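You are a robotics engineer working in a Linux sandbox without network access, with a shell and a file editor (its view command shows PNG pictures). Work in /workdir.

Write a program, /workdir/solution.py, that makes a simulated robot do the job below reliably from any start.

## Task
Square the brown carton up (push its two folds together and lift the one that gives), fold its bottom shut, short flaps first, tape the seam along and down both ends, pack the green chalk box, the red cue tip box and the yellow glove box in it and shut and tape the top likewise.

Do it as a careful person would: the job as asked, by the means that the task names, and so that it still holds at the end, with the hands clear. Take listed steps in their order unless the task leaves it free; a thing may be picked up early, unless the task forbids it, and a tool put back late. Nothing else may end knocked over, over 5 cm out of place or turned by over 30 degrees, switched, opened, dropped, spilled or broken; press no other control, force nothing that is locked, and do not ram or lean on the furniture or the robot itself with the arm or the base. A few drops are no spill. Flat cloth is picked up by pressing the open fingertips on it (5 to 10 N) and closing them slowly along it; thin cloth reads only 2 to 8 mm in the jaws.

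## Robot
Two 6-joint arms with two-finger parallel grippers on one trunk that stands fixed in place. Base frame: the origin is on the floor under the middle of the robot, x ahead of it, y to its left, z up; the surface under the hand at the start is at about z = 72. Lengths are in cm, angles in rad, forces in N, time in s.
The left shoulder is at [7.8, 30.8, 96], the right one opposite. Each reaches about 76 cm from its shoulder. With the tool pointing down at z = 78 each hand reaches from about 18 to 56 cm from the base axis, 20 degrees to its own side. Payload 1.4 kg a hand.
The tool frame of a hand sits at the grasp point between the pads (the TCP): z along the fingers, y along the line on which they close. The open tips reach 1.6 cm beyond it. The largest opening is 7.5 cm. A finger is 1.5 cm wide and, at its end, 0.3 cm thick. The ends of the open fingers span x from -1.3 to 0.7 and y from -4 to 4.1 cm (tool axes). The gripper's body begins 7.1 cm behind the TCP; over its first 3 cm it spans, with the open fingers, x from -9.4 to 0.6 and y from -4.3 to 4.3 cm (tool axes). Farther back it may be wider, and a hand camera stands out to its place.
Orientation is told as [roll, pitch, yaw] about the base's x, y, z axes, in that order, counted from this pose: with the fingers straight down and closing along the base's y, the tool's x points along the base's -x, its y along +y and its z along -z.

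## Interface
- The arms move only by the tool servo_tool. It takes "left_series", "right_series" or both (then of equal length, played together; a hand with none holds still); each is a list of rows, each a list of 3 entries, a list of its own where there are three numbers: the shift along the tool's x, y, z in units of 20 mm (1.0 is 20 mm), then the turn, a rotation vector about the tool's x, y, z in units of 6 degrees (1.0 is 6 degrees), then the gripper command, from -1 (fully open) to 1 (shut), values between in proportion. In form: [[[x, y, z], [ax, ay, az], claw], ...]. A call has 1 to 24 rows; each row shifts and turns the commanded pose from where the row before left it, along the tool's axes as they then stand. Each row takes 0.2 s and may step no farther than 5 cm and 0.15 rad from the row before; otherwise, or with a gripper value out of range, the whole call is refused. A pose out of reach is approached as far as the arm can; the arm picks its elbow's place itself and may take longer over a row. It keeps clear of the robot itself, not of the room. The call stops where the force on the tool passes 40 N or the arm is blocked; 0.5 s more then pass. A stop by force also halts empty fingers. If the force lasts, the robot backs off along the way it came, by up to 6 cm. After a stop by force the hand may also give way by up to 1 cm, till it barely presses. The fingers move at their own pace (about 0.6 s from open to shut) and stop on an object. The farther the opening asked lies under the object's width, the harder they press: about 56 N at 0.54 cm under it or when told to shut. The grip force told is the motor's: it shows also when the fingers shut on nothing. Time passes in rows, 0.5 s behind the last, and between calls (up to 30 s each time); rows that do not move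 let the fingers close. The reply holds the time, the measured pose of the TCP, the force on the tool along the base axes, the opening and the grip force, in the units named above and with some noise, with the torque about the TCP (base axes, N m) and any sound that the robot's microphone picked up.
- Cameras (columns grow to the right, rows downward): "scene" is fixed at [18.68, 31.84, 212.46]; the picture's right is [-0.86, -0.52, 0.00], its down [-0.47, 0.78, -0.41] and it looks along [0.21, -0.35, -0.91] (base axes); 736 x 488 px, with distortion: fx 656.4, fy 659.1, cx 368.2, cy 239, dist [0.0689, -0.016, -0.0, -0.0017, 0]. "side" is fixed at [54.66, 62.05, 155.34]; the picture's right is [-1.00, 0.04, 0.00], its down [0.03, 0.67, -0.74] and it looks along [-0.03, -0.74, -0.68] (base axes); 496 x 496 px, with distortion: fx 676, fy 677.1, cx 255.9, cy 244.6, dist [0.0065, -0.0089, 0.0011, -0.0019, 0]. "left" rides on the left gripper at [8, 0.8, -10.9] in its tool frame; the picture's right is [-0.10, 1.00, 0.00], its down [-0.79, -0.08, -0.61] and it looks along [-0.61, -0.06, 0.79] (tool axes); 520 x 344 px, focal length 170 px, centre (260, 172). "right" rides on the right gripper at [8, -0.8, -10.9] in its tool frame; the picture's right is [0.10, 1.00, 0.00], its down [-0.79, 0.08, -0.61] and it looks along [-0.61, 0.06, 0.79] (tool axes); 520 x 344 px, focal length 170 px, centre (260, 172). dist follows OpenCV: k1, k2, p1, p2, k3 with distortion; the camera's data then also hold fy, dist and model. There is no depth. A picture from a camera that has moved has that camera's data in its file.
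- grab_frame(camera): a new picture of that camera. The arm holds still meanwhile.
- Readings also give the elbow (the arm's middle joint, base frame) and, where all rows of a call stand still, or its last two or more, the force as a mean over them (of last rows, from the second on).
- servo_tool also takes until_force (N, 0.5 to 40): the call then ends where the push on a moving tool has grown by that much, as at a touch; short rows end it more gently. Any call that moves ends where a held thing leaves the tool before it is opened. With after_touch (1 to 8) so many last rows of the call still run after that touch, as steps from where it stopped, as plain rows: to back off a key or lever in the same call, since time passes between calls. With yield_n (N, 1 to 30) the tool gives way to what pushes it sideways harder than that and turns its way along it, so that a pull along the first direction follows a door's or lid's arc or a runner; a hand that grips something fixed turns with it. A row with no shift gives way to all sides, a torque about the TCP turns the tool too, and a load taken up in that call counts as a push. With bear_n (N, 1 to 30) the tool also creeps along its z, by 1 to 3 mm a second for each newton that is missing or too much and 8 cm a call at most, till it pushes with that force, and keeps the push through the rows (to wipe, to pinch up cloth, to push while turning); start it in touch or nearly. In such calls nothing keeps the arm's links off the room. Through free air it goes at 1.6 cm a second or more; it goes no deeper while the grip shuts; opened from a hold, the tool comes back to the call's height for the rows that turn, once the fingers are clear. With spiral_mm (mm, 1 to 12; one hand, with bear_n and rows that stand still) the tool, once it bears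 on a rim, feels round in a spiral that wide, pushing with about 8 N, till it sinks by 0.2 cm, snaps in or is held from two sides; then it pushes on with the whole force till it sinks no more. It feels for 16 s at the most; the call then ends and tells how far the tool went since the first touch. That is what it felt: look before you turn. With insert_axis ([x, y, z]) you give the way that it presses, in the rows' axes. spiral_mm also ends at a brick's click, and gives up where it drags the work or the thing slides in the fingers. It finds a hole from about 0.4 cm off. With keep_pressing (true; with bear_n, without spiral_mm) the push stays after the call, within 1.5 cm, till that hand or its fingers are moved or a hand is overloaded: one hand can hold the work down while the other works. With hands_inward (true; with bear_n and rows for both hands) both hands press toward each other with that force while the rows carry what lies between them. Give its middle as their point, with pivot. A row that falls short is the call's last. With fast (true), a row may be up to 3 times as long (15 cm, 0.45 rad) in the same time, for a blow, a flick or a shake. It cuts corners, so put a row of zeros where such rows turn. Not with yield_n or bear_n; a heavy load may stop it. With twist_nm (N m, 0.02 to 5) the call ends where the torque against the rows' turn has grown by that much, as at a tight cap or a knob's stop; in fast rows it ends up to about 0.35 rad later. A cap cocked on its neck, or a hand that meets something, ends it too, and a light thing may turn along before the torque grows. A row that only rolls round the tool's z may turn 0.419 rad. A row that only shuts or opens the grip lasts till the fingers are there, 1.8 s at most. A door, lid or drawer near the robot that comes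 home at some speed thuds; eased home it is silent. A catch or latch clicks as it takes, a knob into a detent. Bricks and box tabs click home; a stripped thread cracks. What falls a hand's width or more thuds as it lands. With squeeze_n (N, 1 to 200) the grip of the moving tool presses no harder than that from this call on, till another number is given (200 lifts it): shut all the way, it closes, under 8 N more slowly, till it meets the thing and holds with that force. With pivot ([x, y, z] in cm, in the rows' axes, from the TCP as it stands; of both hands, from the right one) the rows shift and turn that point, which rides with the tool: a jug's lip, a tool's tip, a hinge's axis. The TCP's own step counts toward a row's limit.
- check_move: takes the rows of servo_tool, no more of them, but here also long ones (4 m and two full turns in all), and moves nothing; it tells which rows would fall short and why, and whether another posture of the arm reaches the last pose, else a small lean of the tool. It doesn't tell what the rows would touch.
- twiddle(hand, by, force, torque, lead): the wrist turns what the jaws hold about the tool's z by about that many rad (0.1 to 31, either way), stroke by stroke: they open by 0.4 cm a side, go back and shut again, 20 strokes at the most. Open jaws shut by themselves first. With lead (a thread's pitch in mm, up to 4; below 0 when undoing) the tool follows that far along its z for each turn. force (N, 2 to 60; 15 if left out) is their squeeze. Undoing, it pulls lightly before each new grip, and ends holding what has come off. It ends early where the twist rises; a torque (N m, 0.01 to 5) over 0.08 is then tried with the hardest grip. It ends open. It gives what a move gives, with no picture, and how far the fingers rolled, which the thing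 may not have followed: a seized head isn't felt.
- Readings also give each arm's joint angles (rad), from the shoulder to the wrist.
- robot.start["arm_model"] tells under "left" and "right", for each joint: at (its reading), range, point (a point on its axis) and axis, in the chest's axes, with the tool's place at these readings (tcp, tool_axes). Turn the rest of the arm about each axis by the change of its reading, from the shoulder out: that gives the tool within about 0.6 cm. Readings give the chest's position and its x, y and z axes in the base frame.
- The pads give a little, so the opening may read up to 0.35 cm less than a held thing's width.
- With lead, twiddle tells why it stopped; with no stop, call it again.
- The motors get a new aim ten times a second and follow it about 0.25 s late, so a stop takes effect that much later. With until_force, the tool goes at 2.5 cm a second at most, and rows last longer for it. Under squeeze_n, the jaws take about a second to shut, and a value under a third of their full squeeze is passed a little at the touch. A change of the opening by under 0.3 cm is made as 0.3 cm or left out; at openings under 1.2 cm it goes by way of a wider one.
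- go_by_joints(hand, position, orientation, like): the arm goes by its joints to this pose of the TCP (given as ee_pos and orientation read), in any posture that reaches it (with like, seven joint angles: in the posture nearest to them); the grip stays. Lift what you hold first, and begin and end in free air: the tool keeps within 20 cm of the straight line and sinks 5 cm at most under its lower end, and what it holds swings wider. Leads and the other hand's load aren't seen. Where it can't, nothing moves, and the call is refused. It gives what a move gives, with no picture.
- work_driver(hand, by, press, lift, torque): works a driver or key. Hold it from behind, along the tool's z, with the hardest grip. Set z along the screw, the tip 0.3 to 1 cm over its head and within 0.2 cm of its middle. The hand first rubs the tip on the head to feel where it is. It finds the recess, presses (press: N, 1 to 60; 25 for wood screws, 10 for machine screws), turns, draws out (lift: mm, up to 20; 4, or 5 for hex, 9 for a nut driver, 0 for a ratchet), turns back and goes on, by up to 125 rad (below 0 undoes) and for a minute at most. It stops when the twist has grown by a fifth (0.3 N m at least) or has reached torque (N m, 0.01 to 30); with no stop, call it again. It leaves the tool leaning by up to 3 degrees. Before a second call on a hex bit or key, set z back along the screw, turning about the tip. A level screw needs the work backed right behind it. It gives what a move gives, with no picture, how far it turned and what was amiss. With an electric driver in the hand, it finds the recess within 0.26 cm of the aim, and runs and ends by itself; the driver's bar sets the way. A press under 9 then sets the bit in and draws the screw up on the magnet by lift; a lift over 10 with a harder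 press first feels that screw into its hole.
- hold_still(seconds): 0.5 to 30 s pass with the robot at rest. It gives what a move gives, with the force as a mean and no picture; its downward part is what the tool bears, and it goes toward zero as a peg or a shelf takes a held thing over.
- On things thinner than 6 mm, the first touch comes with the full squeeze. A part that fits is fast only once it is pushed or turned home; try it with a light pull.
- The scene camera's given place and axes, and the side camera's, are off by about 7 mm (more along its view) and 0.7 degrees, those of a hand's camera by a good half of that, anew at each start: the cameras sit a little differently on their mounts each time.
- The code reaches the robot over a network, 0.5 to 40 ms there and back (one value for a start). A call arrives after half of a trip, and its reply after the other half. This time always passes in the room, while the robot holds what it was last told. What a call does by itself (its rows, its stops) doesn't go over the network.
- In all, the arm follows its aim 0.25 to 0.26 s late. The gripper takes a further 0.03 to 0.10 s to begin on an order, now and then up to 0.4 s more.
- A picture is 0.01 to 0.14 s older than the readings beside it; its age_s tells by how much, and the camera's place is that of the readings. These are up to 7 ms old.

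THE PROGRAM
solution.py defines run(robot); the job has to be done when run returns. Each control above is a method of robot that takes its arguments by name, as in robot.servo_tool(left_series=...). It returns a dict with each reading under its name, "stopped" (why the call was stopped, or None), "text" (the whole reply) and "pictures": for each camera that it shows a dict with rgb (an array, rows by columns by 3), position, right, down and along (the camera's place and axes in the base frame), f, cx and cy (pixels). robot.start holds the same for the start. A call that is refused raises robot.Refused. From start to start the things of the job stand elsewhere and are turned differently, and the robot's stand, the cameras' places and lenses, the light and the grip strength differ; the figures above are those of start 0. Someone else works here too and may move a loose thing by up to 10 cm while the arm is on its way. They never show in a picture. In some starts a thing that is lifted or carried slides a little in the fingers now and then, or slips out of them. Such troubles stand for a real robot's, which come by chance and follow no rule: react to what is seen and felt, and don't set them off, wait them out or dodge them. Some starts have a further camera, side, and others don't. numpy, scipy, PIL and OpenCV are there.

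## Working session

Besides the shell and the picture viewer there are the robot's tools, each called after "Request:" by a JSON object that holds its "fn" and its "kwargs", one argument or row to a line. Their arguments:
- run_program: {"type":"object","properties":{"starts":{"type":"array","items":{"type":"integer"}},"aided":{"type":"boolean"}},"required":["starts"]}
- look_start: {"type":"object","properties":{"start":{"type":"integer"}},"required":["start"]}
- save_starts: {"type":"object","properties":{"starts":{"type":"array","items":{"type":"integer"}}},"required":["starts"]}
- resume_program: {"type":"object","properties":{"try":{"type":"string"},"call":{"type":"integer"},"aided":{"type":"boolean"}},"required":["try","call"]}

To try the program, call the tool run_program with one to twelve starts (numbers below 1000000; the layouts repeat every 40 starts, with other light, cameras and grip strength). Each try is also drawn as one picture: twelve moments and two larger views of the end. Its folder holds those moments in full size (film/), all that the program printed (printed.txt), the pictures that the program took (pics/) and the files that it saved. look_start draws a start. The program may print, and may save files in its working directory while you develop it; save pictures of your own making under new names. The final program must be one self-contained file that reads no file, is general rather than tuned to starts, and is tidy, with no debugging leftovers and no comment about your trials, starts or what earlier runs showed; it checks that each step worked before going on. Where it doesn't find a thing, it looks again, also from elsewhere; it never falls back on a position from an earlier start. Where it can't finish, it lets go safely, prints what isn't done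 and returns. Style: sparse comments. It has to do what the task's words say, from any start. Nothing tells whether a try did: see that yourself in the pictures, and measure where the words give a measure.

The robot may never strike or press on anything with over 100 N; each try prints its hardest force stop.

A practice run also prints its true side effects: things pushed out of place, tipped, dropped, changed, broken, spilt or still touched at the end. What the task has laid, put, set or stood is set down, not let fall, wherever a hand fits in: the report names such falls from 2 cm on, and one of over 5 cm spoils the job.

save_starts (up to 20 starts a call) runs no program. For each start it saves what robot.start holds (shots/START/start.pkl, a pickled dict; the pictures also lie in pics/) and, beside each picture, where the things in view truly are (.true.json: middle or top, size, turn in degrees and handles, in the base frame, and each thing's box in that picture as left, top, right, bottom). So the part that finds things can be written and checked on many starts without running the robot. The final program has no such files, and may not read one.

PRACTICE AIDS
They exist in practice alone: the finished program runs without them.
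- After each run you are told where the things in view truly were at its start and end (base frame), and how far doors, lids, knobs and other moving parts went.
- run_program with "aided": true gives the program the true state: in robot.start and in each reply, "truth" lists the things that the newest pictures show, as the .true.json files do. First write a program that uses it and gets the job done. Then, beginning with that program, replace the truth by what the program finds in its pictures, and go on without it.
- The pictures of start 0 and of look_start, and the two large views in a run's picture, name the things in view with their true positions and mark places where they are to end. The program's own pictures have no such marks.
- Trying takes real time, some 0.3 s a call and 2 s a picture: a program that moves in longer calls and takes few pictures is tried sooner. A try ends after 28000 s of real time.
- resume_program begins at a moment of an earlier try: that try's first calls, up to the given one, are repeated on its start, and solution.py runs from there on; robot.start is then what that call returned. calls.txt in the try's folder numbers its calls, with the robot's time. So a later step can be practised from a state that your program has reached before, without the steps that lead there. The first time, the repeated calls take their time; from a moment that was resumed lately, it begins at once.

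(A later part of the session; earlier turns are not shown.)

```bash
cd /workdir; cat dev/plan.py dev/steps.py
```

```text
from arm import *
def iks(h,P,R):
    """vectorised: joints, margin (rad), elbow, wrist, W"""
    g=SG[h]; base=A([6,-30*g,96.]); W=P-R@[4.4,0,16.63]-base
    a=np.arctan2(W[...,1],W[...,0]); c,s=np.cos(a),np.sin(a); N=R@AHEAD.T
    n0=c[...,None]*N[...,0,:]+s[...,None]*N[...,1,:]; n1=c[...,None]*N[...,1,:]-s[...,None]*N[...,0,:]
    yaw=np.arcsin(np.clip(n1[...,0],-1,1)); phi=np.arctan2(-N[...,2,0],n0[...,0]); roll=np.arctan2(-n1[...,2],n1[...,1])
    phi=np.where(phi<-2,phi+2*np.pi,phi)
    r=np.hypot(W[...,0],W[...,1])-2-7.4*np.cos(phi); z=W[...,2]+7.4*np.sin(phi); d=np.hypot(r,z)
    e=np.arccos(np.clip((d*d-26.4**2-FORE**2)/(2*26.4*FORE),-1,1))
    q2=np.arctan2(r,z)-np.arctan2(FORE*np.sin(e),26.4+FORE*np.cos(e))
    Q=np.stack([g*a,q2,e+BEND,phi-q2-e-BEND+np.pi/2,np.pi/2-g*yaw,g*roll],-1)
    m=np.minimum(np.minimum(Q-LO,HI-Q).min(-1),(26.4+FORE-d)/8)
    at=lambda r,z: base+np.stack([c*(r+2),s*(r+2),z],-1)
    return Q,m,at(26.4*np.sin(q2),26.4*np.cos(q2)),at(r,z),W+base
TP=A([[0,0,0,1.2],[-1.5,0,-3.5,2.5],[-2,2,-8,2.6],[-2,-2,-8,2.6],[-7,2,-8,2.6],[-7,-2,-8,2.6],[-4.4,0,-12.5,3.2],[8,0,-10.9,2.6],[4,0,-10,2.6]])
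FOREARM=A([[0,0,0,5.5],[3.5,0,3.5,4.6],[10,0,5.5,4.6],[15,0,6.5,4],[19.5,0,7,4],[24.5,0,6,5.5]]); WRIST=A([[3.7,0,4.4,3.9],[7.7,0,6.8,3.7],[7,0,-.3,3.4]])
RAD=np.r_[TP[:,3],FOREARM[:,3],WRIST[:,3],4,4]
def place(P,R,pts): return P[...,None,:]+np.swapaxes(R@A(pts,float).T,-1,-2)
def spin(k,a):
    c,s=np.cos(a),np.sin(a); M=np.zeros(np.shape(a)+(3,3)); i,j=(k+1)%3,(k+2)%3
    M[...,k,k]=1; M[...,i,i]=M[...,j,j]=c; M[...,j,i]=s; M[...,i,j]=-s; return M
def balls(h,Q,extra=np.zeros((0,4))):
    g=SG[h]; q=np.moveaxis(Q,-1,0); B=spin(2,g*q[0]); f=q[1]+q[2]-np.pi/2; U=B@spin(1,q[1]); F=B@spin(1,f); M=B@spin(1,f+q[3])
    el=A([6,-30*g,96.])+B@[2,0,0]+U@[0,0,26.4]; wr=el+F@[24.5,0,6]; W=wr+M@[7.4,0,0]
    R=M@spin(2,-g*(q[4]-np.pi/2))@spin(0,g*q[5])@AHEAD; P=W+R@[4.4,0,16.63]
    X=place(P,R,extra[:,:3]); S=np.concatenate([place(P,R,[[-3.9,0,-5.8],[8.6,0,-13.8]]),np.stack([W,wr],-2),X],-2)
    d=np.stack([S[...,0]-12.7,abs(S[...,1])-39.7,abs(S[...,2]-83.65)-1.65],-1)
    pl=(np.linalg.norm(np.maximum(d,0),axis=-1)+np.minimum(d.max(-1),0)-np.r_[10.3,4.9,6.5,5,extra[:,3]]).min(-1)
    return pl,np.concatenate([place(P,R,TP[:,:3]),place(el,F,FOREARM[:,:3]),place(wr,M,WRIST[:,:3]),place(el,U,[[0,0,-8],[0,0,-15]]),X],-2)
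def body(h,P,R):
    Q,m=iks(h,P,R)[:2]; return (m,*balls(h,Q))
def apart(a,b): return (np.linalg.norm(a[...,:,None,:]-b[...,None,:,:],axis=-1)-RAD[:,None]-RAD).min((-1,-2))
def gap(P,R,cloud,w=0,skip=0.):
    """distance from the hand to the nearest point; the last `skip` cm of the fingers don't count"""
    L=((cloud-P[...,None,:])@R).astype(np.float32); x,y,z=L[...,0],abs(L[...,1]),L[...,2]; mx=np.maximum
    side=mx(x-.6,mx(np.minimum((z-x-2.5)*.707,(z-.408*x+.164)*.926),-9.4-x))
    fing=mx(mx(side,mx(z-1.6+skip,-7.1-z)),mx(w/2-y if w>1 else -9,y-w/2-.3-(1.6-z)*.125))
    box=mx(mx(abs(x+4.4)-5,y-4.3),abs(z+8.6)-1.5)
    mot=mx(np.hypot(x+4.4,y)-3.3,abs(z+15)-5)
    cam=mx(mx(abs(x-8)-1.6,y-2.2),abs(z+11.2)-1.6); stalk=mx(mx(abs(x-4)-4,y-1.2),abs(z+11.2)-.7)
    return np.minimum(np.minimum(np.minimum(fing,box),np.minimum(mot,cam)),stalk).min(-1)
def sheet(c,a,b,s=1.3):
    """points on the rectangle c +-a +-b"""
    i,j=[np.linspace(-1,1,int(2*np.linalg.norm(k)/s)+2) for k in (a,b)]
    return (c+i[:,None,None]*a+j[None,:,None]*b).reshape(-1,3)
def cone(axis=-Z,leans=(0,15,30,45,60),rolls=12):
    F=frame(axis,x=[1,.01,.02]); out=[]
    for l in leans:
        n=max(1,int(round(24*np.sin(l*D))))
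        for k in range(n):
            T=F@rz(k/n*2*np.pi)@ry(l*D)@rz(-k/n*2*np.pi); out+=[T@rz(j/rolls*2*np.pi) for j in range(rolls)]
    return A(out)
def soft(x,cap): return np.minimum(x,cap)+.02*x
def rate(h,tips,C,clouds,w=0,skip=0,keep=80,back=0):
    tips=A(tips); R=np.repeat(C[:,None],len(tips),1); P=tips-R@[-.1,0,1.6]-R[...,2]*(back*np.ones(len(tips)))[:,None]
    m,pl,B=body(h,P,R); s=np.minimum(m*10,pl).min(1); i=np.argsort(-s)[:400]; i=i[s[i]>min(0,s.max()-1)]
    g=np.min([gap(P[i,k],R[i,k],c,w,skip) for k,c in enumerate(clouds)],0)
    t=np.minimum(s[i],3*g); j=np.argsort(-t)[:keep]
    return C[i[j]],t[j],B[i[j]],np.c_[m.min(1)[i],pl.min(1)[i],g][j]
def pair(L,Rr):
    d=apart(L[2][:,None],Rr[2][None]).min(-1); s=np.minimum(d,np.minimum(L[1][:,None],Rr[1][None]))+.05*(L[1][:,None]+Rr[1][None])
    i,j=np.unravel_index(s.argmax(),s.shape)
    return L[0][i],Rr[0][j],s[i,j],(L[3][i],Rr[3][j],d[i,j])
def flap(m,d,a,half,out,z,ang):
    """points of a flap whose hinge lies `out` along d"""
    k=Z*np.cos(ang*D)-d*np.sin(ang*D); return sheet(m+out*d+z*Z+3.75*k,half*a,3.75*k)
def carton(m,u,v,top,sh=(0,0),lg=(0,0)):
    P=[flap(m,g*u,v,7,10.9,top-.4,a) for g,a in zip((1,-1),sh)]+[flap(m,g*v,u,10.7,7.4,top,a) for g,a in zip((1,-1),lg)]
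    P+=[sheet(m+g*11*u+(top-2.5)*Z,7.5*v,2.5*Z,2) for g in(1,-1)]+[sheet(m+g*7.5*v+(top-2.5)*Z,11*u,2.5*Z,2) for g in(1,-1)]
    return np.vstack(P)
def flaptip(m,d,out,z,a,r,gap=.5):
    return m+out*d+z*Z+r*(Z*np.cos(a*D)-d*np.sin(a*D))+gap*(d*np.cos(a*D)+Z*np.sin(a*D))
from scipy.spatial import cKDTree
def fks(h,Q):
    g=SG[h]; q=np.moveaxis(Q,-1,0); B=spin(2,g*q[0]); f=q[1]+q[2]-np.pi/2
    el=A([6,-30*g,96.])+B@[2,0,0]+B@spin(1,q[1])@[0,0,26.4]; wr=el+B@spin(1,f)@[24.5,0,6]
    M=B@spin(1,f+q[3]); W=wr+M@[7.4,0,0]; R=M@spin(2,-g*(q[4]-np.pi/2))@spin(0,g*q[5])@AHEAD
    return W+R@[4.4,0,16.63],R,el,wr,W
def room(h,Q,tree,other,extra=np.zeros((0,4))):
    pl,E=balls(h,Q,extra); r=np.r_[RAD,extra[:,3]]
    ob=(np.minimum(tree.query(E,distance_upper_bound=12)[0],E[...,2]-72)-r).min(-1)
    oa=(np.linalg.norm(E[...,:,None,:]-other,axis=-1)-r[:,None]-RAD).min((-1,-2))
    return np.minimum(np.minimum(pl,oa),ob)
def travel(b,h,p,R,cloud,opening=None,extra=np.zeros((0,4)),want=3.):
    o='left' if h=='right' else 'right'; other=body(o,*b.goal(o))[2]; tree=cKDTree(cloud); rng=np.random.default_rng(0)
    q0=b.qd[h]; q1,mg=b.ik(h,p,R)
    if mg<0: raise ValueError((h,p,q1))
    u=np.linspace(0,1,10)[:,None]; W=A([1.5,1.5,1.2,.8,.8,.4])
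    def edge(a,c):
        Q=a[...,None,:]*(1-u)+c[...,None,:]*u
        cap=np.minimum(want,np.minimum(c0+4*np.linalg.norm((Q-q0)*W,axis=-1),c1+4*np.linalg.norm((Q-q1)*W,axis=-1)))
        return np.linalg.norm((a-c)*W,axis=-1)+3*np.maximum(cap-room(h,Q,tree,other,extra),0).max(-1)
    c0,c1=[room(h,q,tree,other,extra)-.3 for q in (q0,q1)]; n=120
    def near(q):
        P,Rq=fk(h,q); d=rng.normal(size=(n,3))*5+[0,0,4]-Rq[:,2]*rng.uniform(0,8,(n,1))
        V=iks(h,P+d,np.repeat(Rq[None],n,0))[0]; V+=(q1+q0-2*q)*rng.uniform(0,.5,(n,1))*(rng.random((n,1))<.4); V[0]=q
        return np.clip(V,LO+.05,HI-.05)
    Va,Vb=near(q0),near(q1); ea,eb=edge(q0,Va),edge(Vb,q1)
    i=np.r_[0,np.argsort(ea+.7*np.linalg.norm((Va-q1)*W,axis=-1)-.35*np.minimum(room(h,Va,tree,other,extra),7))[:15]]
    j=np.r_[0,np.argsort(eb+.7*np.linalg.norm((Vb-q0)*W,axis=-1)-.35*np.minimum(room(h,Vb,tree,other,extra),7))[:15]]
    u=np.linspace(0,1,24)[:,None]; T=ea[i][:,None]+eb[j]+edge(Va[i][:,None],Vb[j][None]); k,l=np.unravel_index(T.argmin(),T.shape)
    way=[q0,Va[i[k]],Vb[j[l]],q1]; Q=np.vstack([a*(1-u)+c*u for a,c in zip(way,way[1:])])
    print('travel',h,'room %.1f (ends %.1f %.1f)'%(room(h,Q,tree,other,extra).min(),c0,c1))
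    return b.path(**{h:[[fk(h,q)[0]+b.bias[h],fk(h,q)[1],opening,0*Z] for q in way[1:]]},joint=True,step=3.2)
from plan import *
S={'left':1,'right':-1}
def rect(b):
    m,u,v=standing(b); u=u*np.sign(u[1]+.3*-u[0]); return m,u,np.cross(u,Z)
def shorts(b,m,u,v,top,hold=10):
    C=cone(leans=(15,25,35,45),rolls=16); rad=lambda a:np.interp(a,[0,90,140],[6.3,5.3,6])
    An=(0,45,90,135); cl=[carton(m,u,v,top,(a,a)) for a in An]
    best=pair(*[rate(h,[flaptip(m,g*u,10.9,top-.4,a,rad(a),1.2) for a in An],C,cl,skip=0) for h,g in S.items()]); print('shorts',best[2:])
    RR=dict(left=best[0],right=best[1])
    def arc(h,a,F=0,gap=.2):
        g=S[h]; R=RR[h]; nn=g*u*np.cos(a*D)+Z*np.sin(a*D)
        return [tip(flaptip(m,g*u,10.9,top-.4,a,rad(a),gap),R,-nn),R,0,-F*nn]
    for h in ('right','left'): p=arc(h,0,gap=4); travel(b,h,p[0],p[1],carton(m,u,v,top),0)
    b.go(**{h:arc(h,0,gap=1) for h in S})
    for A_ in ((0,10,20,30),(45,60,75,90),(105,120,135)):
        b.path(**{h:[arc(h,a,F=min(a/10,3.5)) for a in A_] for h in S},step=.6); b.snap(f'at{A_[-1]}')
        if abs(b.truth['brown carton back wall']['now']-90)>22: return False
    b.show(); b.last.update(b.r.hold_still(seconds=hold))
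    b.path(**{h:[arc(h,a) for a in range(120,59,-15)]+[arc(h,60,gap=4)] for h in S},step=1); b.snap('rest'); return True
def longs(b,m,u,v,top,hold=10):
    C=cone(leans=(15,25,35,45,55),rolls=16); rad=lambda a:np.interp(a,[0,90],[6.3,5])
    An=(0,45,90); cl=[carton(m,u,v,top,(85,85),(a,a)) for a in An]
    best=max((pair(*[rate(h,[flaptip(m,k*g*v,7.4,top,a,rad(a),1.2) for a in An],C,cl,skip=0) for h,g in S.items()])+(k,) for k in (1,-1)),key=lambda x:x[2]); print('longs',best[2:])
    RR=dict(left=best[0],right=best[1]); k=best[4]
    def arc(h,a,F=0,gap=.2):
        d=k*S[h]*v; R=RR[h]; nn=d*np.cos(a*D)+Z*np.sin(a*D)
        return [tip(flaptip(m,d,7.4,top,a,rad(a),gap),R,-nn),R,0,-F*nn]
    cloud=carton(m,u,v,top,(80,80))
    for h in S: p,R=b.goal(h); b.go(**{h:[p-4*R[:,2]+3*Z]})
    for h in ('right','left'): p=arc(h,0,gap=4); travel(b,h,p[0],p[1],cloud,0)
    b.go(**{h:arc(h,0,gap=1) for h in S})
    for A_ in ((0,10,20,30),(45,60),(75,90)):
        b.path(**{h:[arc(h,a,F=min(a/7,7)) for a in A_] for h in S},step=.6); b.snap(f'at{A_[-1]}')
    b.show(); b.last.update(b.r.hold_still(seconds=hold)); b.snap('held')
    b.path(**{h:[arc(h,a) for a in range(80,19,-15)]+[arc(h,20,gap=3)] for h in S},step=1); b.snap('rest'); return True
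def tube(M,e,t,n):
    """open carton: long axis e, tube axis t"""
    return np.vstack([sheet(M+g*11*e,12.55*t,7.5*n,1.5) for g in(1,-1)]+[sheet(M+g*7.5*n,12.55*t,11*e,1.5) for g in(1,-1)])
def still(b,c,tol=1):
    d=np.linalg.norm((A(b.truth['brown carton']['centre'])-c)[:2]); assert d<tol,d
OTHER={'left':'right','right':'left'}
def pinches(d): return A([frame(-Z*np.cos(l*D)+np.cross(d,Z)*np.sin(l*D),y=g*d) for l in range(-60,61,10) for g in (1,-1)])
def fold(b,h,m,d,out,z,amax,cloud,pinch,peak,hold=6,stay=False):
    """cloud(a): the carton with this flap at angle a"""
    o=OTHER[h]; C=cone(leans=(0,10,20,30,40,50),rolls=16); rad=lambda a:np.interp(a,[0,90,140],[6,5,5.5])
    An=(0,0,45,90,amax); cl=[cloud(a) for a in An]
    me=rate(h,[flaptip(m,d,out,z,a,rad(a),g) for a,g in zip(An,(3.5,1.2,1.2,1.2,1.2))],C,cl)
    at=m-d*(out if pinch else out+.3)+Z*(z+3.7 if pinch else z-1.5)
    you=rate(o,[at]*5,pinches(d),cl,w=4,back=A([8,0,0,0,0])) if pinch else rate(o,[at-4*d]+[at-d]*4,cone(leans=(15,30,45,60,75)),cl)
    R,Ro,sc,info=pair(me,you); print('fold',h,'%.1f'%sc,*info,R[:,2],Ro[:,2])
    def arc(a,F=0,gap=.2):
        nn=d*np.cos(a*D)+Z*np.sin(a*D); return [tip(flaptip(m,d,out,z,a,rad(a),gap),R,-nn),R,0,-F*nn]
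    p=tip(at,Ro,None if pinch else d); pre=p-8*Ro[:,2] if pinch else p-4*d
    for k,w,op in [(o,[pre,Ro],4 if pinch else 0),(h,arc(0,gap=3.5)[:2],0)][::1 if apart(body(o,pre,Ro)[2],body(h,*b.goal(h))[2])>3 else -1]:
        travel(b,k,*w,cloud(0),op)
    b.go(**{o:[p,Ro],h:arc(0,gap=1.5)},step=1.2)
    if pinch: b.go(**{o:[None,None,0]},n=6,squeeze_n=30)
    b.snap('set'); p0=b.pose(o)[0]; m0=m
    for a in (0,10,20,30,45,60,75,90,105,120,135):
        if a>amax: break
        F=peak*np.interp(a,[0,15,60,90],[0,1,.8,.7])
        b.go(**{h:arc(a,F),o:[None,None,None,d*F*max(np.cos(a*D),0)*(a<50)]},step=.6)
        s=(b.pose(o)[0]-p0)@d; m=m0+d*min(s,0 if not pinch else 9)
        if a in (10,20,30,60,90,135): b.snap(f'{a} s={s:.1f} e={np.round(b.pose(h)[0]-b.goal(h)[0],1)} F={b.last[h+"_force"]}')
    b.last.update(b.r.hold_still(seconds=hold))
    if stay: b.go(**{o:[pre,None,None,0*Z]}); return
    back=max(amax-70,15); b.path(**{h:[arc(a) for a in range(amax-15,back-1,-15)]+[arc(back,gap=3)]},step=1)
    if pinch: b.go(**{o:[None,None,4]},n=4,squeeze_n=200)
    b.go(**{o:[pre]}); b.snap('rest')

def straddles(v):
    out=[]
    for psi in range(-40,41,10):
        y=rz(psi*D)@v
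        out+=[frame(-Z*np.cos(l*D)+np.cross(y,Z)*np.sin(l*D),y=g*y) for l in range(-50,51,10) for g in (1,-1)]
    return A(out)
def holdshut(b,m,u,v,top,at,F=14):
    """left hand takes the +v flap down and lands its other finger on the -v flap"""
    An=(25,45,90); C=straddles(v); pt=lambda a,g: flaptip(m+at*u,v,7.4,top,a,5.4,g)-2*v
    Cs,sc,B,info=rate('left',[pt(a,g) for a,g in zip(An,(4,1.2,1.2))],C,[carton(m,u,v,top,(90,90),(a,90)) for a in An],w=4.5,keep=200)
    d=apart(B,body('right',*b.goal('right'))[2]).min(1); i=np.argmax(np.minimum(sc,d)+.1*info[:,0]+Cs[:,2,2]*-.3); R=Cs[i]; print('hold',sc[i],d[i],info[i],R[:,2],R[:,1])
    w=3.6/abs(R[:,1]@v)
    def arc(a,F=0,g=.2): nn=v*np.cos(a*D)+Z*np.sin(a*D); return [tip(pt(a,g),R,-Z),R,w,-F*nn]
    travel(b,'left',*arc(25,g=4)[:2],carton(m,u,v,top,(80,80),(35,90)),w)
    b.path(left=[arc(a,F=np.interp(a,[35,90],[0,6])) for a in (25,40,55,70,80,90)],step=.7); b.snap('down')
    b.go(left=arc(90,F)); p,Rr=b.goal('right'); b.go(right=[p+Z,None,None,0*Z]); b.go(right=[p+3*Z-4*Rr[:,2]]); b.snap('held'); b.show()

def score(h,P,R,clouds,ws,keep=60):
    """P: candidates x stages x 3"""
    R=np.broadcast_to(R if R.ndim==4 else R[:,None],P.shape+(3,))
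    m,pl,B=body(h,P,R); s=np.minimum(m*10,pl).min(1); i=np.argsort(-s)[:600]; i=i[s[i]>min(0,s.max()-1)]
    g=np.min([gap(P[i,k],R[i,k],c,w) for k,(c,w) in enumerate(zip(clouds,ws))],0)
    t=np.minimum(np.minimum(s[i],3*g),3); j=np.argsort(-t)[:keep]
    return i[j],t[j],B[i[j]],np.c_[m.min(1)[i],pl.min(1)[i],g][j]
def endpose(m,d,z,R,off,a=None,w=6.,gap=.2,out=11.1):
    """inner finger pushes the flap at angle a; a=None: pinch"""
    y=R[...,1]*np.sign(R[...,1]@d)[...,None]; side=np.cross(d,Z)*A(off)[...,None]; T=R@[-.1,0,1.6]
    if a is None: return m+d*(out+.2)+Z*(z+4.5)+side-T
    if a<=90: return flaptip(m,d,out,z,a,np.interp(a,[0,90],[6,4.6]),gap+.4)+side+y*(w/2+.3*np.cos(a*D))-T
    return m+d*(out+.4+gap)+Z*(z-3.5)+side-y*w/2+Z*y[...,2:]*w-T
def shortflaps(b,m,u,top,first='left',hold=6):
    z=top-.4; v=np.cross(u,Z); best={}; C={}
    for h,g in S.items():
        d=g*u; s=np.cross(d,Z)
        K=[(rm(-s*l*D)@rm(d*t*D)@frame(-Z,y=k*d),o,l+12*abs(o),rm(d*t*D)@frame(-Z,y=k*d)) for t in range(-40,41,5) for l in (0,8,16) for k in (1,-1) for o in (-3,-2,-1,0,1,2,3)]
        R,off,cost,Rp=C[h]=[A(x) for x in zip(*K)]
        P=np.stack([endpose(m,d,z,Rp,0*off)-5*Rp[:,:,2],endpose(m,d,z,R,off,0,gap=2),endpose(m,d,z,R,off,45,gap=1),endpose(m,d,z,R,off,90,gap=.5),endpose(m,d,z,R,off,150,2.6)],1)
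        longs=np.vstack([flap(m,k*v,u,11,7.4,top,0) for k in (1,-1)])
        i,t,B,info=score(h,P,np.stack([Rp if h!=first else R]+[R]*4,1),[longs]*5,[4,6,6,6,6],keep=400); t=t-.02*cost[i]; j=np.argsort(-t)[:60]; best[h]=(i[j],t[j],B[j],info[j])
    L,Rr=best['left'],best['right']
    dd=np.min([apart(L[2][:,None,i],Rr[2][None,:,j]) for i,j in ((3,0),(4,0),(4,3),(4,4),(0,3),(0,4),(3,4))],0)
    s=np.minimum(dd,3)+L[1][:,None]+Rr[1][None]; i,j=np.unravel_index(s.argmax(),s.shape)
    pick={'left':L[0][i],'right':Rr[0][j]}; RR={h:C[h][0][pick[h]] for h in S}; off={h:C[h][1][pick[h]] for h in S}
    print('shorts',L[3][i],Rr[3][j],'apart %.1f'%dd[i,j],off,*[RR[h][:,2] for h in S])
    def at(h,a=None,w=6.,gap=.2,F=0,up=0):
        d=S[h]*u; nn=0*Z if a is None else d*np.cos(a*D)+Z*np.sin(a*D)
        R=C[h][3][pick[h]] if a is None else RR[h]
        return [endpose(m,d,z,R,0 if a is None else off[h],a,w,gap)+up*Z,R,w,-F*nn]
    def push(h):
        o=OTHER[h]; b.go(**{h:at(h,0,gap=1)},step=1.2)
        for As in ((0,10,20,30),(45,60,75,90)):
            F=lambda a:5*np.interp(a,[0,15,60,90],[0,1,.8,.7])
            b.path(**{h:[at(h,a,F=F(a)) for a in As],o:[[None,None,None,S[h]*u*F(a)*np.cos(a*D)] for a in As]},step=.6); b.snap(f'{As[-1]}')
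            assert abs(b.truth['brown carton back wall']['now']-90)<12
        b.go(**{h:at(h,125,5.6,gap=.7,F=2)},step=.6); b.go(**{h:at(h,150,2.6,gap=0)},n=6); b.snap('clamp'); b.show(hands=[h])
    h,o=first,OTHER[first]; cloud=carton(m,u,v,top); p=at(o,w=4)
    travel(b,o,p[0]-5*p[1][:,2],p[1],cloud,4); travel(b,h,*at(h,0,gap=3)[:2],cloud,6)
    b.go(**{o:p},step=1.2); b.go(**{o:[None,None,0]},n=6,squeeze_n=30); b.snap('set')
    push(h)
    b.go(**{o:[None,None,4]},n=4,squeeze_n=200); b.go(**{o:[p[0]-5*p[1][:,2]]}); q=at(o,0,gap=3); b.go(**{o:[q[0]-3*q[1][:,2],q[1],6]}); b.go(**{o:q})
    push(o); b.last.update(b.r.hold_still(seconds=hold))
    b.go(**{k:at(k,125,5.6,gap=.7) for k in S},n=4); b.path(**{k:[at(k,90),at(k,90,up=4)] for k in S},step=1); b.snap('rest')

HOLD=(A([-5.3,-1.7,-0.9]),np.diag([1.,-1,-1]))
GUN=A([[14.15,-5.05,0,3.5],[3,.9,0,6.3],[9,-2,0,4],[-14,-1.7,0,2.5],[-9,-1.7,0,2.5]]); GUNT=np.c_[(GUN[:,:3]-HOLD[0])@HOLD[1],GUN[:,3]]
def guncloud(at,u,al):
    G=gunframe(u,al); a=np.linspace(0,2*np.pi,24)[:,None]
    P=np.vstack([c+r*(np.cos(a)*[1,0,0]+np.sin(a)*[0,1,0])+[0,0,z] for c,r in ((A([3,.9,0]),5.4),(A([14.15,-4.2,0]),2.2),(A([10,-3,0]),3)) for z in (-3,0,3)]+[sheet(A([-9,-1.7,0]),A([6.5,0,0]),A([0,1.,0]))])
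    return at+(P-ROLLER)@G.T
def closed(m,u,v,top,a=90): return carton(m,u,v,top,(90,90),(a,a))
def fetch(b,cloud):
    g,G=gunpose(b); roll=g+G@[3,.9,0]; roll[2]=77.4
    def at(p,yaw): R=rz(yaw*D)@DOWN; return [tip(A(p,float),R),R]
    travel(b,'right',*at(roll+4*Z,75),cloud,6.)
    b.go(right=at(roll+.3*Z,75),step=.6); b.go(right=at(roll,75)+[None,-8*Z],step=.5)
    b.go(right=at(roll+A([5,-18,0]),30),step=1)
    b.go(right=[b.pose('right')[0]+4*Z,b.pose('right')[1],None,0*Z]); b.snap(cams=('scene','right')); gunsay(b)
    g,G=gunpose(b); b.hold=HOLD; p=g+G@HOLD[0]; R=G@HOLD[1]
    b.goq(right=[p+9*Z,R,4.5]); b.go(right=[p+1.0*Z],step=1.5); b.go(right=[p],step=.5)
    b.go(right=[None,None,0],n=6); b.load['right']=(4.6,A([6.5,-1.4,0]))
    b.go(right=[p+6*Z],step=1); b.go(right=[p+[6,0,22]]); b.snap(cams=('scene',)); guninhand(b)
def leftspot(b,at,C,cloud,guns,u,w):
    cl=np.vstack([cloud]+[guncloud(p,u,al) for p,al in guns]); RB=A([body('right',*gunhand(HOLD,p,u,al))[2] for p,al in guns])
    C=C[body('left',at-4.5*Z-C@[-.1,0,1.6],C)[1]>1.5]
    Cs,sc,B,info=rate('left',[at+1.2*Z,at+5*Z],C,[cl,cl],w=w,keep=400)
    d=apart(B[:,:,None],RB).min((1,2)); GS=np.vstack([place(*gunhand(HOLD,p,u,al),GUNT[:,:3]) for p,al in guns]); e=(np.linalg.norm(B[:,:,9:,None]-GS,axis=-1)-RAD[9:,None]-np.tile(GUN[:,3],len(guns))).min((1,2,3)); d=np.minimum(d,e+2); i=np.argmax(np.minimum(sc,d-3)+.05*d+.1*info[:,0]-.3*Cs[:,2,2]); print('spot %.1f apart %.1f'%(sc[i],d[i]),info[i],Cs[i][:,2],Cs[i][:,1]); return Cs[i]
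def look(b,h,at,along,cloud,dist=20,name='look'):
    C=cone(unit(along),leans=(0,10,20,30),rolls=16); P=at-C@(A([8,0,-10.9])+dist*A([-.15,0,.99]))
    m,pl,B=body(h,P,C); o=OTHER[h]; s=np.minimum(np.minimum(m*10,pl),np.minimum(apart(B,body(o,*b.goal(o))[2])-2,gap(P,C,cloud)-1))
    i=np.argmax(np.minimum(s,2)+5*C[:,:,2]@unit(along)); print('look %.1f'%s[i],C[i][:,2]); travel(b,h,P[i],C[i],cloud); b.snap(name,(h,))
def tent(b):
    o=b.truth['carton leaflet']; e=rz(o['yaw']*D)@[1,0,0]; t=np.cross(Z,e); c=A(o['centre'])
    return sheet(c-4.82*t,21*e,13.25*Z+4.82*t,2)
def boxpose(b,n): o=b.truth[n]; return A(o['centre']),rz(o['yaw']*D)@[1,0,0],o['size']
def slide(b,h,p0,p1,cloud,w=0,F=9):
    C=cone(leans=(0,15,30,40,50,60),rolls=16); Rs=np.repeat(C[:,None],3,1); P=A([p0+4*Z,p0,p1])-Rs@[-.1,0,1.6]
    m,pl,B=body(h,P,Rs); pl=np.minimum(pl,(cKDTree(cloud).query(B)[0]-RAD).min(-1)); s=np.minimum(np.minimum(m*10,pl),np.minimum((B[...,2:,2]-RAD[2:]-72).min(-1),2)).min(1)-C[:,2,2]; i=s.argmax(); R=C[i]
    P=[tip(p,R,-Z) for p in (p0+4*Z,p0,p1)]; print('slide',s[i],R[:,2],R[:,0]); travel(b,h,P[0],R,cloud,w)
    b.go(**{h:[P[1]+.7*Z]},step=1.2); b.go(**{h:[P[1],None,None,-F*Z]},step=.4); d=unit(p1-p0); b.go(**{h:[None,None,None,-F*Z+.7*F*d]}); b.go(**{h:[P[2]]},step=1); b.show(hands=[h]); b.go(**{h:[P[2]+.5*Z,None,None,0*Z]}); b.go(**{h:[P[2]+5*Z]})
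def pack(b,h,name,m,u,v,spot,cross,cloud):
    c,a,size=boxpose(b,name); up=size[2]/2-.2; best=None
    for k in (1,-1):
      for g in (1,-1):
        for l in (0,10,20,30):
            Rg=frame(-Z,x=k*a); off=2.9 if cross else 0; Pg=c+up*Z+off*k*a
            Rp=frame(-Z,x=g*v) if cross else frame(-Z+.17*np.sign(spot[0])*v,x=g*u)
            Pp=m+spot[0]*v+Z*(spot[1]+size[2]/2+up+(.5 if cross else .9))+(3.3*g*v if cross else 0)
            d=unit((m-[6,30*S[h],0])*[1,1,0]); Rh=rm(np.cross(d,Z)*l*D)@Rp
            Ph=Pp-Rp[:,2]*(95-Pp[2]); Pm=Pp-Rp[:,2]*(84.5-Pp[2])
            mg,pl,B=body(h,A([Pg,Pg+6*Z,Ph,Pm,Pp]),A([Rg,Rg,Rh,Rp,Rp])); s=min(mg.min()*10,pl.min(),2)-.01*l
            if best is None or s>best[0]: best=(s,Pg,Rg,Ph,Rh,Pm,Pp,Rp,mg)
    s,Pg,Rg,Ph,Rh,Pm,Pp,Rp,mg=best; print('pack',s,mg)
    travel(b,h,Pg+6*Z,Rg,cloud,7.5); b.go(**{h:[Pg]},step=1.2); b.go(**{h:[None,None,0]},n=7,squeeze_n=15); w=b.last[h+'_opening']; b.go(**{h:[Pg+6*Z]}); b.show(hands=[h])
    travel(b,h,Ph,Rh,cloud,extra=A([[x-(2.9 if cross else 0),0,1.5,3.] for x in (-3.5,0,3.5)])); b.go(**{h:[Pm,Rp]},step=1.2); b.go(**{h:[Pp]},step=.8); b.show(hands=[h]); b.snap('in',('side',h))
    b.go(**{h:[None,None,w+.9]},n=4,squeeze_n=200); b.go(**{h:[Pm]},step=1.5); b.go(**{h:[Ph,Rh]}); b.snap('out',(h,)); o=b.truth[name]; print(name,np.round([(A(o['centre'])-m)@k for k in (u,v,Z)],1),o['yaw'],o['tilt'])
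def shift(b,m,u,m1,u1,top,cloud):
    dy=np.arctan2(np.cross(u,u1)[2],u@u1); v=np.cross(u,Z); best=None; ks=np.linspace(0,1,5)
    for h in S:
        for d,out in ((u,11.1),(-u,11.1),(v,7.5),(-v,7.5)):
            for R in pinches(d):
                p=d*out+Z*(top+4.3)-R@[-.1,0,1.6]; Rs=A([R]+[rz(dy*k)@R for k in ks]+[rz(dy)@R]); P=A([m+(m1-m)*k+rz(dy*k)@p for k in (0,*ks,1)]); P[[0,-1]]-=5*Rs[[0,-1],:,2]
                mg,pl,B=body(h,P,Rs); s=min(mg.min()*10,pl.min(),3*gap(P[1],R,carton(m,u,v,top)[::2],4,0)+9,3)+R[2,2]*-1
                if best is None or s>best[0]: best=(s,h,P,Rs)
    s,h,P,Rs=best; print('shift',h,s,Rs[0][:,2]); travel(b,h,P[0],Rs[0],cloud,4.5); b.go(**{h:[P[1]]},step=1.2); b.go(**{h:[None,None,0]},n=6,squeeze_n=25)
    b.path(**{h:[[p,R] for p,R in zip(P[2:-1],Rs[2:-1])]},step=1,turn=.06); b.go(**{h:[None,None,4.5]},n=4,squeeze_n=200); b.go(**{h:[P[-1]]}); b.snap('shifted'); return h
```

```bash
cd /workdir; cat solution.py; echo ------; cat runs/066_start2/solution.py; echo -----; cat runs/066_start2/printed.txt | cut -c1-220; echo ----; cat runs/058_start2/solution.py
```

```text
import sys,os,time
sys.path.insert(0,'/workdir/dev')
from steps import *
def run(robot):
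    b=Bot(robot); b.snap(); m,u,v=rect(b); top=10.3; L=tent(b); guninhand(b)
    T=m+10.7*Z; cl=np.vstack([closed(m,u,v,top),L]); r,G=rollerat(b)
    b.go(right=gunhand(HOLD,r-2*u,u,84)+[None,0*Z],step=.6); print('2'); b.snap('off',('side','right')); b.go(right=gunhand(HOLD,r-6*u,u,84),step=1); print('6'); b.snap('off',('side','right')); b.go(right=gunhand(HOLD,r-6*u+14*Z,u,84),step=1.5); print('up'); b.snap('up',('side','right'))
    look(b,'left',r-6*u+15*Z,-v-.3*Z,cl,12) if 0 else None
    p=A([28,-42,75.2]); G=rz(-87*D); travel(b,'right',p+G@HOLD[0]+16*Z,G@HOLD[1],cl,extra=GUNT)
    b.go(right=[p+G@HOLD[0]+2*Z],step=2); b.go(right=[p+G@HOLD[0]-.3*Z],step=.5); b.load['right']=(0,0*Z); b.go(right=[]);  b.go(right=[None,None,5],n=4); b.go(right=[p+G@HOLD[0]+20*Z])
    look(b,'right',T-11.4*u-5*Z,u+.6*v-Z,cl,14); look(b,'right',p+G@[14,-4,0],-Z,cl,12); b.mark()
------
import sys,os,time
sys.path.insert(0,'/workdir/dev')
from steps import *
def run(robot):
    b=Bot(robot); b.snap(); m,u,v=rect(b); top=10.3; L=tent(b)
    T=m+10.7*Z; cl=np.vstack([closed(m,u,v,top),L])
    def at(): r,G=rollerat(b); return A([(r-T)@k for k in (u,v,Z)])
    def gun(s,z,al,F=(0,0),step=.6,**kw):
        p=T+s*u+z*Z; b.go(right=gunforce(gunhand(HOLD,p,u,al),p,F[0]*u+F[1]*Z),left=[None,None,None,-14*Z-F[0]*u],step=step,**kw)
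        r,G=rollerat(b); print('   ',(s,z,al,F),np.round(at(),1),'p %.0f'%(np.arctan2(-G[2,0],G[2,1])/D),'F',np.round([A(b.last['right_force'])@k for k in (u,v,Z)]),'L %.1f'%((b.pose('left')[0]-T)@u))
    gun(-15,-5,84); gun(-12.6,-5,84); gun(-12.6,-5,84,(8,0)); gun(-12.6,-3.5,84,(8,0)); gun(-12.6,-2,84,(8,0)); sw=at()[0]; b.snap('wall')
    for z,F in ((-.5,6),(.5,4),(1.2,3),(1.8,3),(2.4,3),(3,3)):
        gun(round(sw,1),z,84,(F,0))
        if at()[0]>sw+.8 and at()[2]>.6: break
    gun(round(sw+1.8,1),1.2,82,(0,-4)); gun(round(sw+1.8,1),1.2,82,(0,-8))
    gun(-5,1.2,78,(1,-8)); b.snap('-5',('side',)); b.mark('-5')
    assert at()[2]>.5
    p=T+2*u+5.5*v
    R=leftspot(b,p,cone(leans=(25,35,45,55)),cl,[(T+k*u+1.2*Z,a) for k,a in ((-4,78),(0,70),(4,65),(8,58),(12,52))]+[(T+12.6*u-7*Z,al) for al in (65,50)],u,0)
    p0,R0=b.goal('left'); b.go(left=[p0+3*Z+v,None,None,0*Z])
    b.go(left=[tip(p+2.5*Z,R,-Z),R,0]); b.go(left=[tip(p,R,-Z),None,None,-3*Z],step=.6); b.go(left=[None,None,None,-14*Z])
    gun(9,1.2,50,(1,-8))
    gun(11,1.2,46,(1,-5)); gun(13,1,46,(0,-1)); gun(13,-.8,46,(0,-1)); gun(12.6,-1,46,(-7,0))
    gun(12.6,-4.5,46,(-7,-1)); b.mark('down')
    for al in (52,58,64): gun(12.7,-4.5,al,(-7,-1))
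    gun(16,-4,64); gun(16,5,60,step=1.5); gun(8,9,70,step=2); b.snap('off',('side','scene'))
    p,R0=b.goal('left'); b.go(left=[p+3*Z+v,None,None,0*Z]); b.go(left=[p+5*Z+8*v]); b.snap('end',('side','scene','left'))
    b.mark()
-----
state /workdir/state/831.2_35.96_56.63_-14.14.pkl 0.009999999999999787
[114 ] t=831.2 [46.6, 0.1, 77.2] -34.0 90 bb=90 bt=90 bw=92 ft=90 lb=90 lt=94 lw=88 rb=90 rt=90 rw=88
    (-15, -5, 84, (0, 0)) [-14.5   0.2  -4.4] p 84 F [-1. -1.  0.] L 7.7
SOUND rip
    (-12.6, -5, 84, (0, 0)) [-13.    0.3  -5. ] p 84 F [-8.  4. -7.] L 7.7
    (-12.6, -5, 84, (8, 0)) [-7.5 -0.4 -6.1] p 92 F [-8.  3. -6.] L 7.0
SOUND rip
    (-12.6, -3.5, 84, (8, 0)) [-6.2 -1.1 -5.3] p 96 F [-4. -1. -9.] L 7.0
    (-12.6, -2, 84, (8, 0)) [-6.2 -1.1 -3.8] p 96 F [-3.  1. -9.] L 7.0
[115 wall] t=839.3 [41.5, 3.2, 77.2] -38.0 90 bb=90 bt=90 bw=92 ft=90 lt=94 lw=88 rb=90 rt=90 rw=88
SOUND snap, rip
    (np.float64(-6.2), -0.5, 84, (6, 0)) [-2.9 -0.9 -1.7] p 90 F [-9.  4. -6.] L 7.0
    (np.float64(-6.2), 0.5, 84, (4, 0)) [-3.1 -0.4 -0.4] p 89 F [-3. -1. -8.] L 7.1
    (np.float64(-6.2), 1.2, 84, (3, 0)) [-3.2 -0.3  0.3] p 89 F [-2. -0. -9.] L 7.2
    (np.float64(-6.2), 1.8, 84, (3, 0)) [-2.8 -0.4  1. ] p 90 F [-1. -1. -9.] L 7.2
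    (np.float64(-4.4), 1.2, 82, (0, -4)) [-3.2 -1.9 -1.6] p 85 F [-6.  6. -5.] L 7.3
    (np.float64(-4.4), 1.2, 82, (0, -8)) [-3.  -2.9 -2.7] p 85 F [-4.  3. -4.] L 7.3
    (-5, 1.2, 78, (1, -8)) [-2.9 -3.6 -3.8] p 84 F [-8.  5. -7.] L 7.2
[116 -5] t=848.6 [39.1, 4.9, 77.2] -38.0 90 bb=90 bt=90 bw=92 ft=90 lt=94 lw=88 rb=90 rt=90 rw=88
MARK -5 849.4
Traceback (most recent call last):
  File "solution.py", line 17, in run
    assert at()[2]>.5
           ^^^^^^^^^^
AssertionError
----
import sys,os,time
sys.path.insert(0,'/workdir/dev')
from steps import *
def run(robot):
    b=Bot(robot); b.snap()
    m,u,v=rect(b); top=18.1; T=m+top*Z; cl=closed(m,u,v,17.7)
    def gun(s,z,al,F=(0,0),**kw):
        at=T+s*u+z*Z; b.go(right=gunforce(gunhand(HOLD,at,u,al),at,F[0]*u+F[1]*Z),step=.6,**kw)
    def say(tag,cams=()):
        r,G=rollerat(b); print('   ',tag,np.round([(r-T)@k for k in (u,v,Z)],1),'pitch %.0f'%(np.arctan2(-G[2,0],G[2,1])/D),'F',np.round([A(b.last['right_force'])@k for k in (u,v,Z)]))
        if cams: b.snap(tag,cams)
    gun(-14,-5,84); gun(-12.6,-5,84); gun(-12.6,-5,84,(3,0)); say('3N'); gun(-12.6,-5,84,(6,0)); say('6N')
    gun(-12.6,-3,84,(6,0)); say('-3'); gun(-12.6,-1,84,(6,0)); say('-1',('side',))
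    for z in (0,.6,1.2,1.8,2.4):
        gun(-12.6,z,84,(5,0)); say(z)
        if (rollerat(b)[0]-T)@u>-11.7: break
    gun(-11,1.2,82,(1,-4)); say('on'); gun(-11,1.2,82,(1,-7)); say('press',('side',))
    gun(-5,1.2,78,(1,-7)); say('-5',('side','scene'))
    at=T+2*u+5.5*v
    R=leftspot(b,at,cone(leans=(25,35,45,55)),cl,[(T+k*u+1.2*Z,a) for k,a in ((-4,78),(0,70),(4,65),(8,55),(12,45))]+[(T+12.6*u-7*Z,al) for al in (70,40)],u,0)
    p,R0=b.goal('left'); b.go(left=[p+3*Z+v,None,None,0*Z])
    b.go(left=[tip(at+2.5*Z,R,-Z),R,0]); b.go(left=[tip(at,R,-Z),None,None,-3*Z],step=.6); b.go(left=[None,None,None,-14*Z])
    gun(9,1.2,48,(1,-6))
    gun(11.4,1.2,45,(1,-3)); gun(13,.8,45,(0,0)); gun(13,-1,45,(0,-1)); gun(12.6,-1,45,(-5,0)); say('round')
    gun(12.6,-4,45,(-5,-2)); say('down'); b.mark('down')
    for al in (55,65,75,85,95,105):
        f=max(1.2,2.5*np.cos((114-al)*D)); gun(11.4+f,-4,al,(-6,-1)); say(f'cut{al}',('side',) if al in (75,105) else ())
    b.mark()
```

```bash
cd /workdir; cat runs/065_start2/solution.py; echo; cat runs/058_start2/printed.txt | cut -c1-200; cat dev/fake.py; ls runs | tail -30
```

```text
import sys,os,time
sys.path.insert(0,'/workdir/dev')
from steps import *
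def run(robot):
    b=Bot(robot); b.snap(); m,u,v=rect(b); top=10.3; L=tent(b)
    fold(b,'left',m,v,7.4,top,90,lambda a:carton(m,u,v,top,(90,90),(a,0)),False,7); m,u,v=rect(b)
    fold(b,'right',m,-v,7.4,top,90,lambda a:carton(m,u,v,top,(90,90),(35,a)),False,7); m,u,v=rect(b); b.mark('longs')
    T=m+10.7*Z; cl=np.vstack([closed(m,u,v,top),L]); op=np.vstack([closed(m,u,v,top,50),L])
    g,G=gunpose(b); b.hold=HOLD; p=g+G@HOLD[0]; R=G@HOLD[1]
    travel(b,'right',p+9*Z,R,op,4.5); b.go(right=[p+1.0*Z],step=1.5); b.go(right=[p],step=.5)
    b.go(right=[None,None,0],n=6,squeeze_n=200); b.load['right']=(4.6,A([6.5,-1.4,0]))
    b.go(right=[p+6*Z],step=1); b.go(right=[p+[6,0,20]])
    def gun(s,z,al,F=(0,0),step=.6,**kw):
        at=T+s*u+z*Z; b.go(right=gunforce(gunhand(HOLD,at,u,al),at,F[0]*u+F[1]*Z),step=step,**kw)
    def say(tag,cams=()):
        r,G=rollerat(b); print('   ',tag,np.round([(r-T)@k for k in (u,v,Z)],1),'pitch %.0f'%(np.arctan2(-G[2,0],G[2,1])/D),'F',np.round([A(b.last['right_force'])@k for k in (u,v,Z)]))
        if cams: b.snap(tag,cams)
    R=leftspot(b,T+7*u,straddles(v),cl,[(T-14*u-6*Z,82),(T-12.5*u+1.2*Z,82),(T-4*u+1.2*Z,78)],u,5)
    travel(b,'left',tip(T+7*u+6.5*Z,R,-Z),R,op,5/abs(R[:,1]@v))
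    b.go(left=[tip(T+7*u,R,-Z),None,None,-4*Z],step=.6); b.go(left=[None,None,None,-14*Z])
    travel(b,'right',*gunhand(HOLD,T-15*u+1*Z,u,84),cl,extra=GUNT); b.mark('ready')
    gun(-14.5,-5,84); gun(-12.6,-5,84); gun(-12.6,-5,84,(6,0)); say('6N')
    gun(-12.6,-1,84,(6,0)); say('-1')
    for z in (0,.6,1.2,1.8,2.4):
        gun(-12.6,z,84,(5,0)); say(z)
        if (rollerat(b)[0]-T)@u>-11.7: break
    gun(-11,1.2,82,(1,-4)); say('on'); gun(-11,1.2,82,(1,-7))
    gun(-5,1.2,78,(1,-7)); say('-5',('side',))
    at=T+2*u+5.5*v
    R=leftspot(b,at,cone(leans=(25,35,45,55)),cl,[(T+k*u+1.2*Z,a) for k,a in ((-4,78),(0,70),(4,65),(8,58),(12,52))]+[(T+12.6*u-7*Z,al) for al in (65,50)],u,0)
    p,R0=b.goal('left'); b.go(left=[p+3*Z+v,None,None,0*Z])
    b.go(left=[tip(at+2.5*Z,R,-Z),R,0]); b.go(left=[tip(at,R,-Z),None,None,-3*Z],step=.6); b.go(left=[None,None,None,-14*Z])
    gun(9,1.2,52,(1,-6))
    gun(11.4,1.2,48,(1,-3)); gun(13,.8,48,(0,0)); gun(13,-1,48,(0,-1)); gun(12.6,-1,48,(-5,0)); say('round')
    gun(12.6,-4.5,48,(-5,-2)); say('down'); b.mark('down')
    for al in (56,64): gun(12.8,-4.5,al,(-6,-1)); say(f'cut{al}')
    gun(16,-3,60); gun(16,5,60,step=1.5); gun(8,9,70,step=2); say('off',('side','scene'))
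    p,R0=b.goal('left'); b.go(left=[p+3*Z+v,None,None,0*Z]); b.go(left=[p+5*Z+8*v]); b.snap('end',('side','scene','left'))
    look(b,'left',T+11.4*u-3*Z,-u-Z,cl,18); b.mark()

state /workdir/state/279.7_32.54_53.5_-13.68.pkl 0.020000000000003126
[52 ] t=279.7 [43.0, -0.8, 84.6] 151.0 90 bb=90 bt=1 bw=92 fb=90 ft=1 lb=90 lw=88 rb=94 rt=-0 rw=88
    3N [-12.7   0.1  -5. ] pitch 84 F [-10.   3.  -5.]
    6N [-12.4   0.   -5.1] pitch 85 F [-13.   4.  -6.]
SOUND rip
    -3 [-11.8  -0.2  -3.6] pitch 86 F [-7.  0. -9.]
SOUND rip
    -1 [-11.8  -0.2  -1.5] pitch 86 F [ -7.  -0. -10.]
[53 -1] t=286.8 [42.5, -0.4, 84.7] 152.0 90 bb=90 bt=1 bw=92 fb=90 ft=1 lb=90 lw=88 rb=94 rt=-0 rw=88
    0 [-11.9  -0.1  -0.7] pitch 86 F [ -5.  -1. -10.]
    0.6 [-11.9  -0.2  -0.1] pitch 86 F [-5. -1. -9.]
SOUND rip
    1.2 [-10.5   0.1   1.5] pitch 88 F [-3. -0. -6.]
    on [-9.  -0.   1.3] pitch 85 F [-5.  3.  3.]
SOUND rip
    press [-9.4 -0.   1.3] pitch 84 F [-4.  3.  6.]
[54 press] t=291.5 [42.6, -0.4, 84.6] 152.0 90 bb=90 bt=1 bw=92 fb=90 ft=1 lb=90 lw=88 rb=94 rt=-0 rw=88
SOUND rip, rip
    -5 [-5.  -0.1  1.2] pitch 78 F [-6.  3.  4.]
[55 -5] t=294.6 [42.6, -0.4, 84.6] 152.0 90 bb=90 bt=1 bw=92 fb=90 ft=1 lb=90 lw=88 rb=94 rt=-0 rw=88
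spot 3.7 apart 8.2 [ 0.4  22.24  1.24] [-0.19 -0.68 -0.71] [ 0.42  0.6  -0.69]
SOUND rip, rip, rip, rip
SOUND rip, rip
SOUND rip
SOUND rip
    round [12.5  0.2 -0.9] pitch 44 F [ 8.  5. -5.]
SOUND rip
    down [12.6 -0.1 -4.4] pitch 44 F [ 6. -1.  1.]
MARK down 320.9
SOUND snap, rip, snap
    cut55 [12.2 -0.5 -4.4] pitch 54 F [ 9. -1. -9.]
    cut65 [12.6 -0.2 -4.1] pitch 63 F [ 8. -2. -8.]
    cut75 [12.9  0.1 -3.8] pitch 73 F [ 7. -0. -6.]
[56 cut75] t=326.2 [42.8, -0.4, 84.6] 154.0 90 bb=90 bw=92 fb=90 ft=1 lb=90 lt=0 lw=88 rb=94 rt=-0 rw=88
    cut85 [13.1  0.9 -3.1] pitch 83 F [10. -6. -3.]
    cut95 [13.1  1.4 -2.4] pitch 92 F [10. -7. -2.]
    cut105 [13.2  1.7 -1.9] pitch 102 F [10. -5. -1.]
[57 cut105] t=331.6 [42.8, -0.4, 84.6] 154.0 90 bb=90 bw=92 fb=90 ft=1 lb=90 lt=0 lw=88 rb=94 rt=-0 rw=88
MARK  332.4
"""python3 -O dev/fake.py T : dry-run solution.py from the saved state at robot time T"""
import sys,glob,pickle,os,runpy
sys.path.insert(0,'/workdir/dev')
import arm
from plan import *
T=float(sys.argv[1]); f=max((f for f in glob.glob('/workdir/state/*.pkl') if abs(float(f.split('/')[-1].split('_')[0])-T)<.06),key=os.path.getmtime); S=pickle.load(open(f,'rb'))
class Fake:
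    def __init__(s):
        s.t=T; s.c={h:fk(h,S['qc'][h]) for h in HANDS}; s.o=dict(S['claw']); s.start=s.read()
    def read(s):
        r=dict(t=round(s.t,1),stopped=None,text='')
        for h in HANDS:
            p,R=s.c[h]; r.update({h+'_ee_pos':list(p),h+'_orientation':list(rpy(R)),h+'_force':[0,0,0],h+'_moment':[0,0,0],h+'_opening':s.o[h],h+'_grip_force':0})
        return r
    def servo_tool(s,left_series=None,right_series=None,**k):
        G={h:v for h,v in (('left',left_series),('right',right_series)) if v}; worst={}
        for i in range(len(next(iter(G.values())))):
            for h,v in G.items():
                d,a,c=v[i]; p,R=s.c[h]
                if np.linalg.norm(d)*2>5 or np.linalg.norm(a)*6*D>.15: raise ValueError(('row too long',h,i,d,a))
                s.c[h]=(p+R@d*2,R@rm(A(a)*6*D)); s.o[h]=(1-c)*3.75
            B={h:body(h,*s.c[h]) for h in HANDS}; s.t+=.2
            for n,x in [('arm-arm',apart(B['left'][2],B['right'][2]))]+[(h+' plate',B[h][1]) for h in G]:
                if x<.5: worst[n]=round(min(worst.get(n,9),float(x)),1)
        if worst: print('   !!',round(s.t,1),worst)
        s.t+=.5; return s.read()
    def hold_still(s,seconds): s.t+=seconds; return s.read()
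    def grab_frame(s,camera): return {'pictures':{camera:{}}}
def init(s,robot,off=OFF2): s.r=robot; s.last=dict(robot.start); s.__dict__.update(S)
arm.Bot.__init__=init; arm.Bot.save=lambda s:None; arm.Bot.snap=lambda s,*a,**k:None; arm.Bot.show=lambda s,*a,**k:None
os.chdir('/tmp'); runpy.run_path('/workdir/solution.py')['run'](Fake()); print('dry run ok')
038_start2
039_start2
040_start2
041_start2
042_start2
043_start2
044_start2
045_start2
046_start2
047_start2
048_start2
049_start2
050_start2
051_start2
052_start2
053_start2
054_start2
055_start2
056_start2
057_start2
058_start2
059_start2
060_start2
061_start2
062_start2
063_start2
064_start2
065_start2
066_start2
067_start2
```

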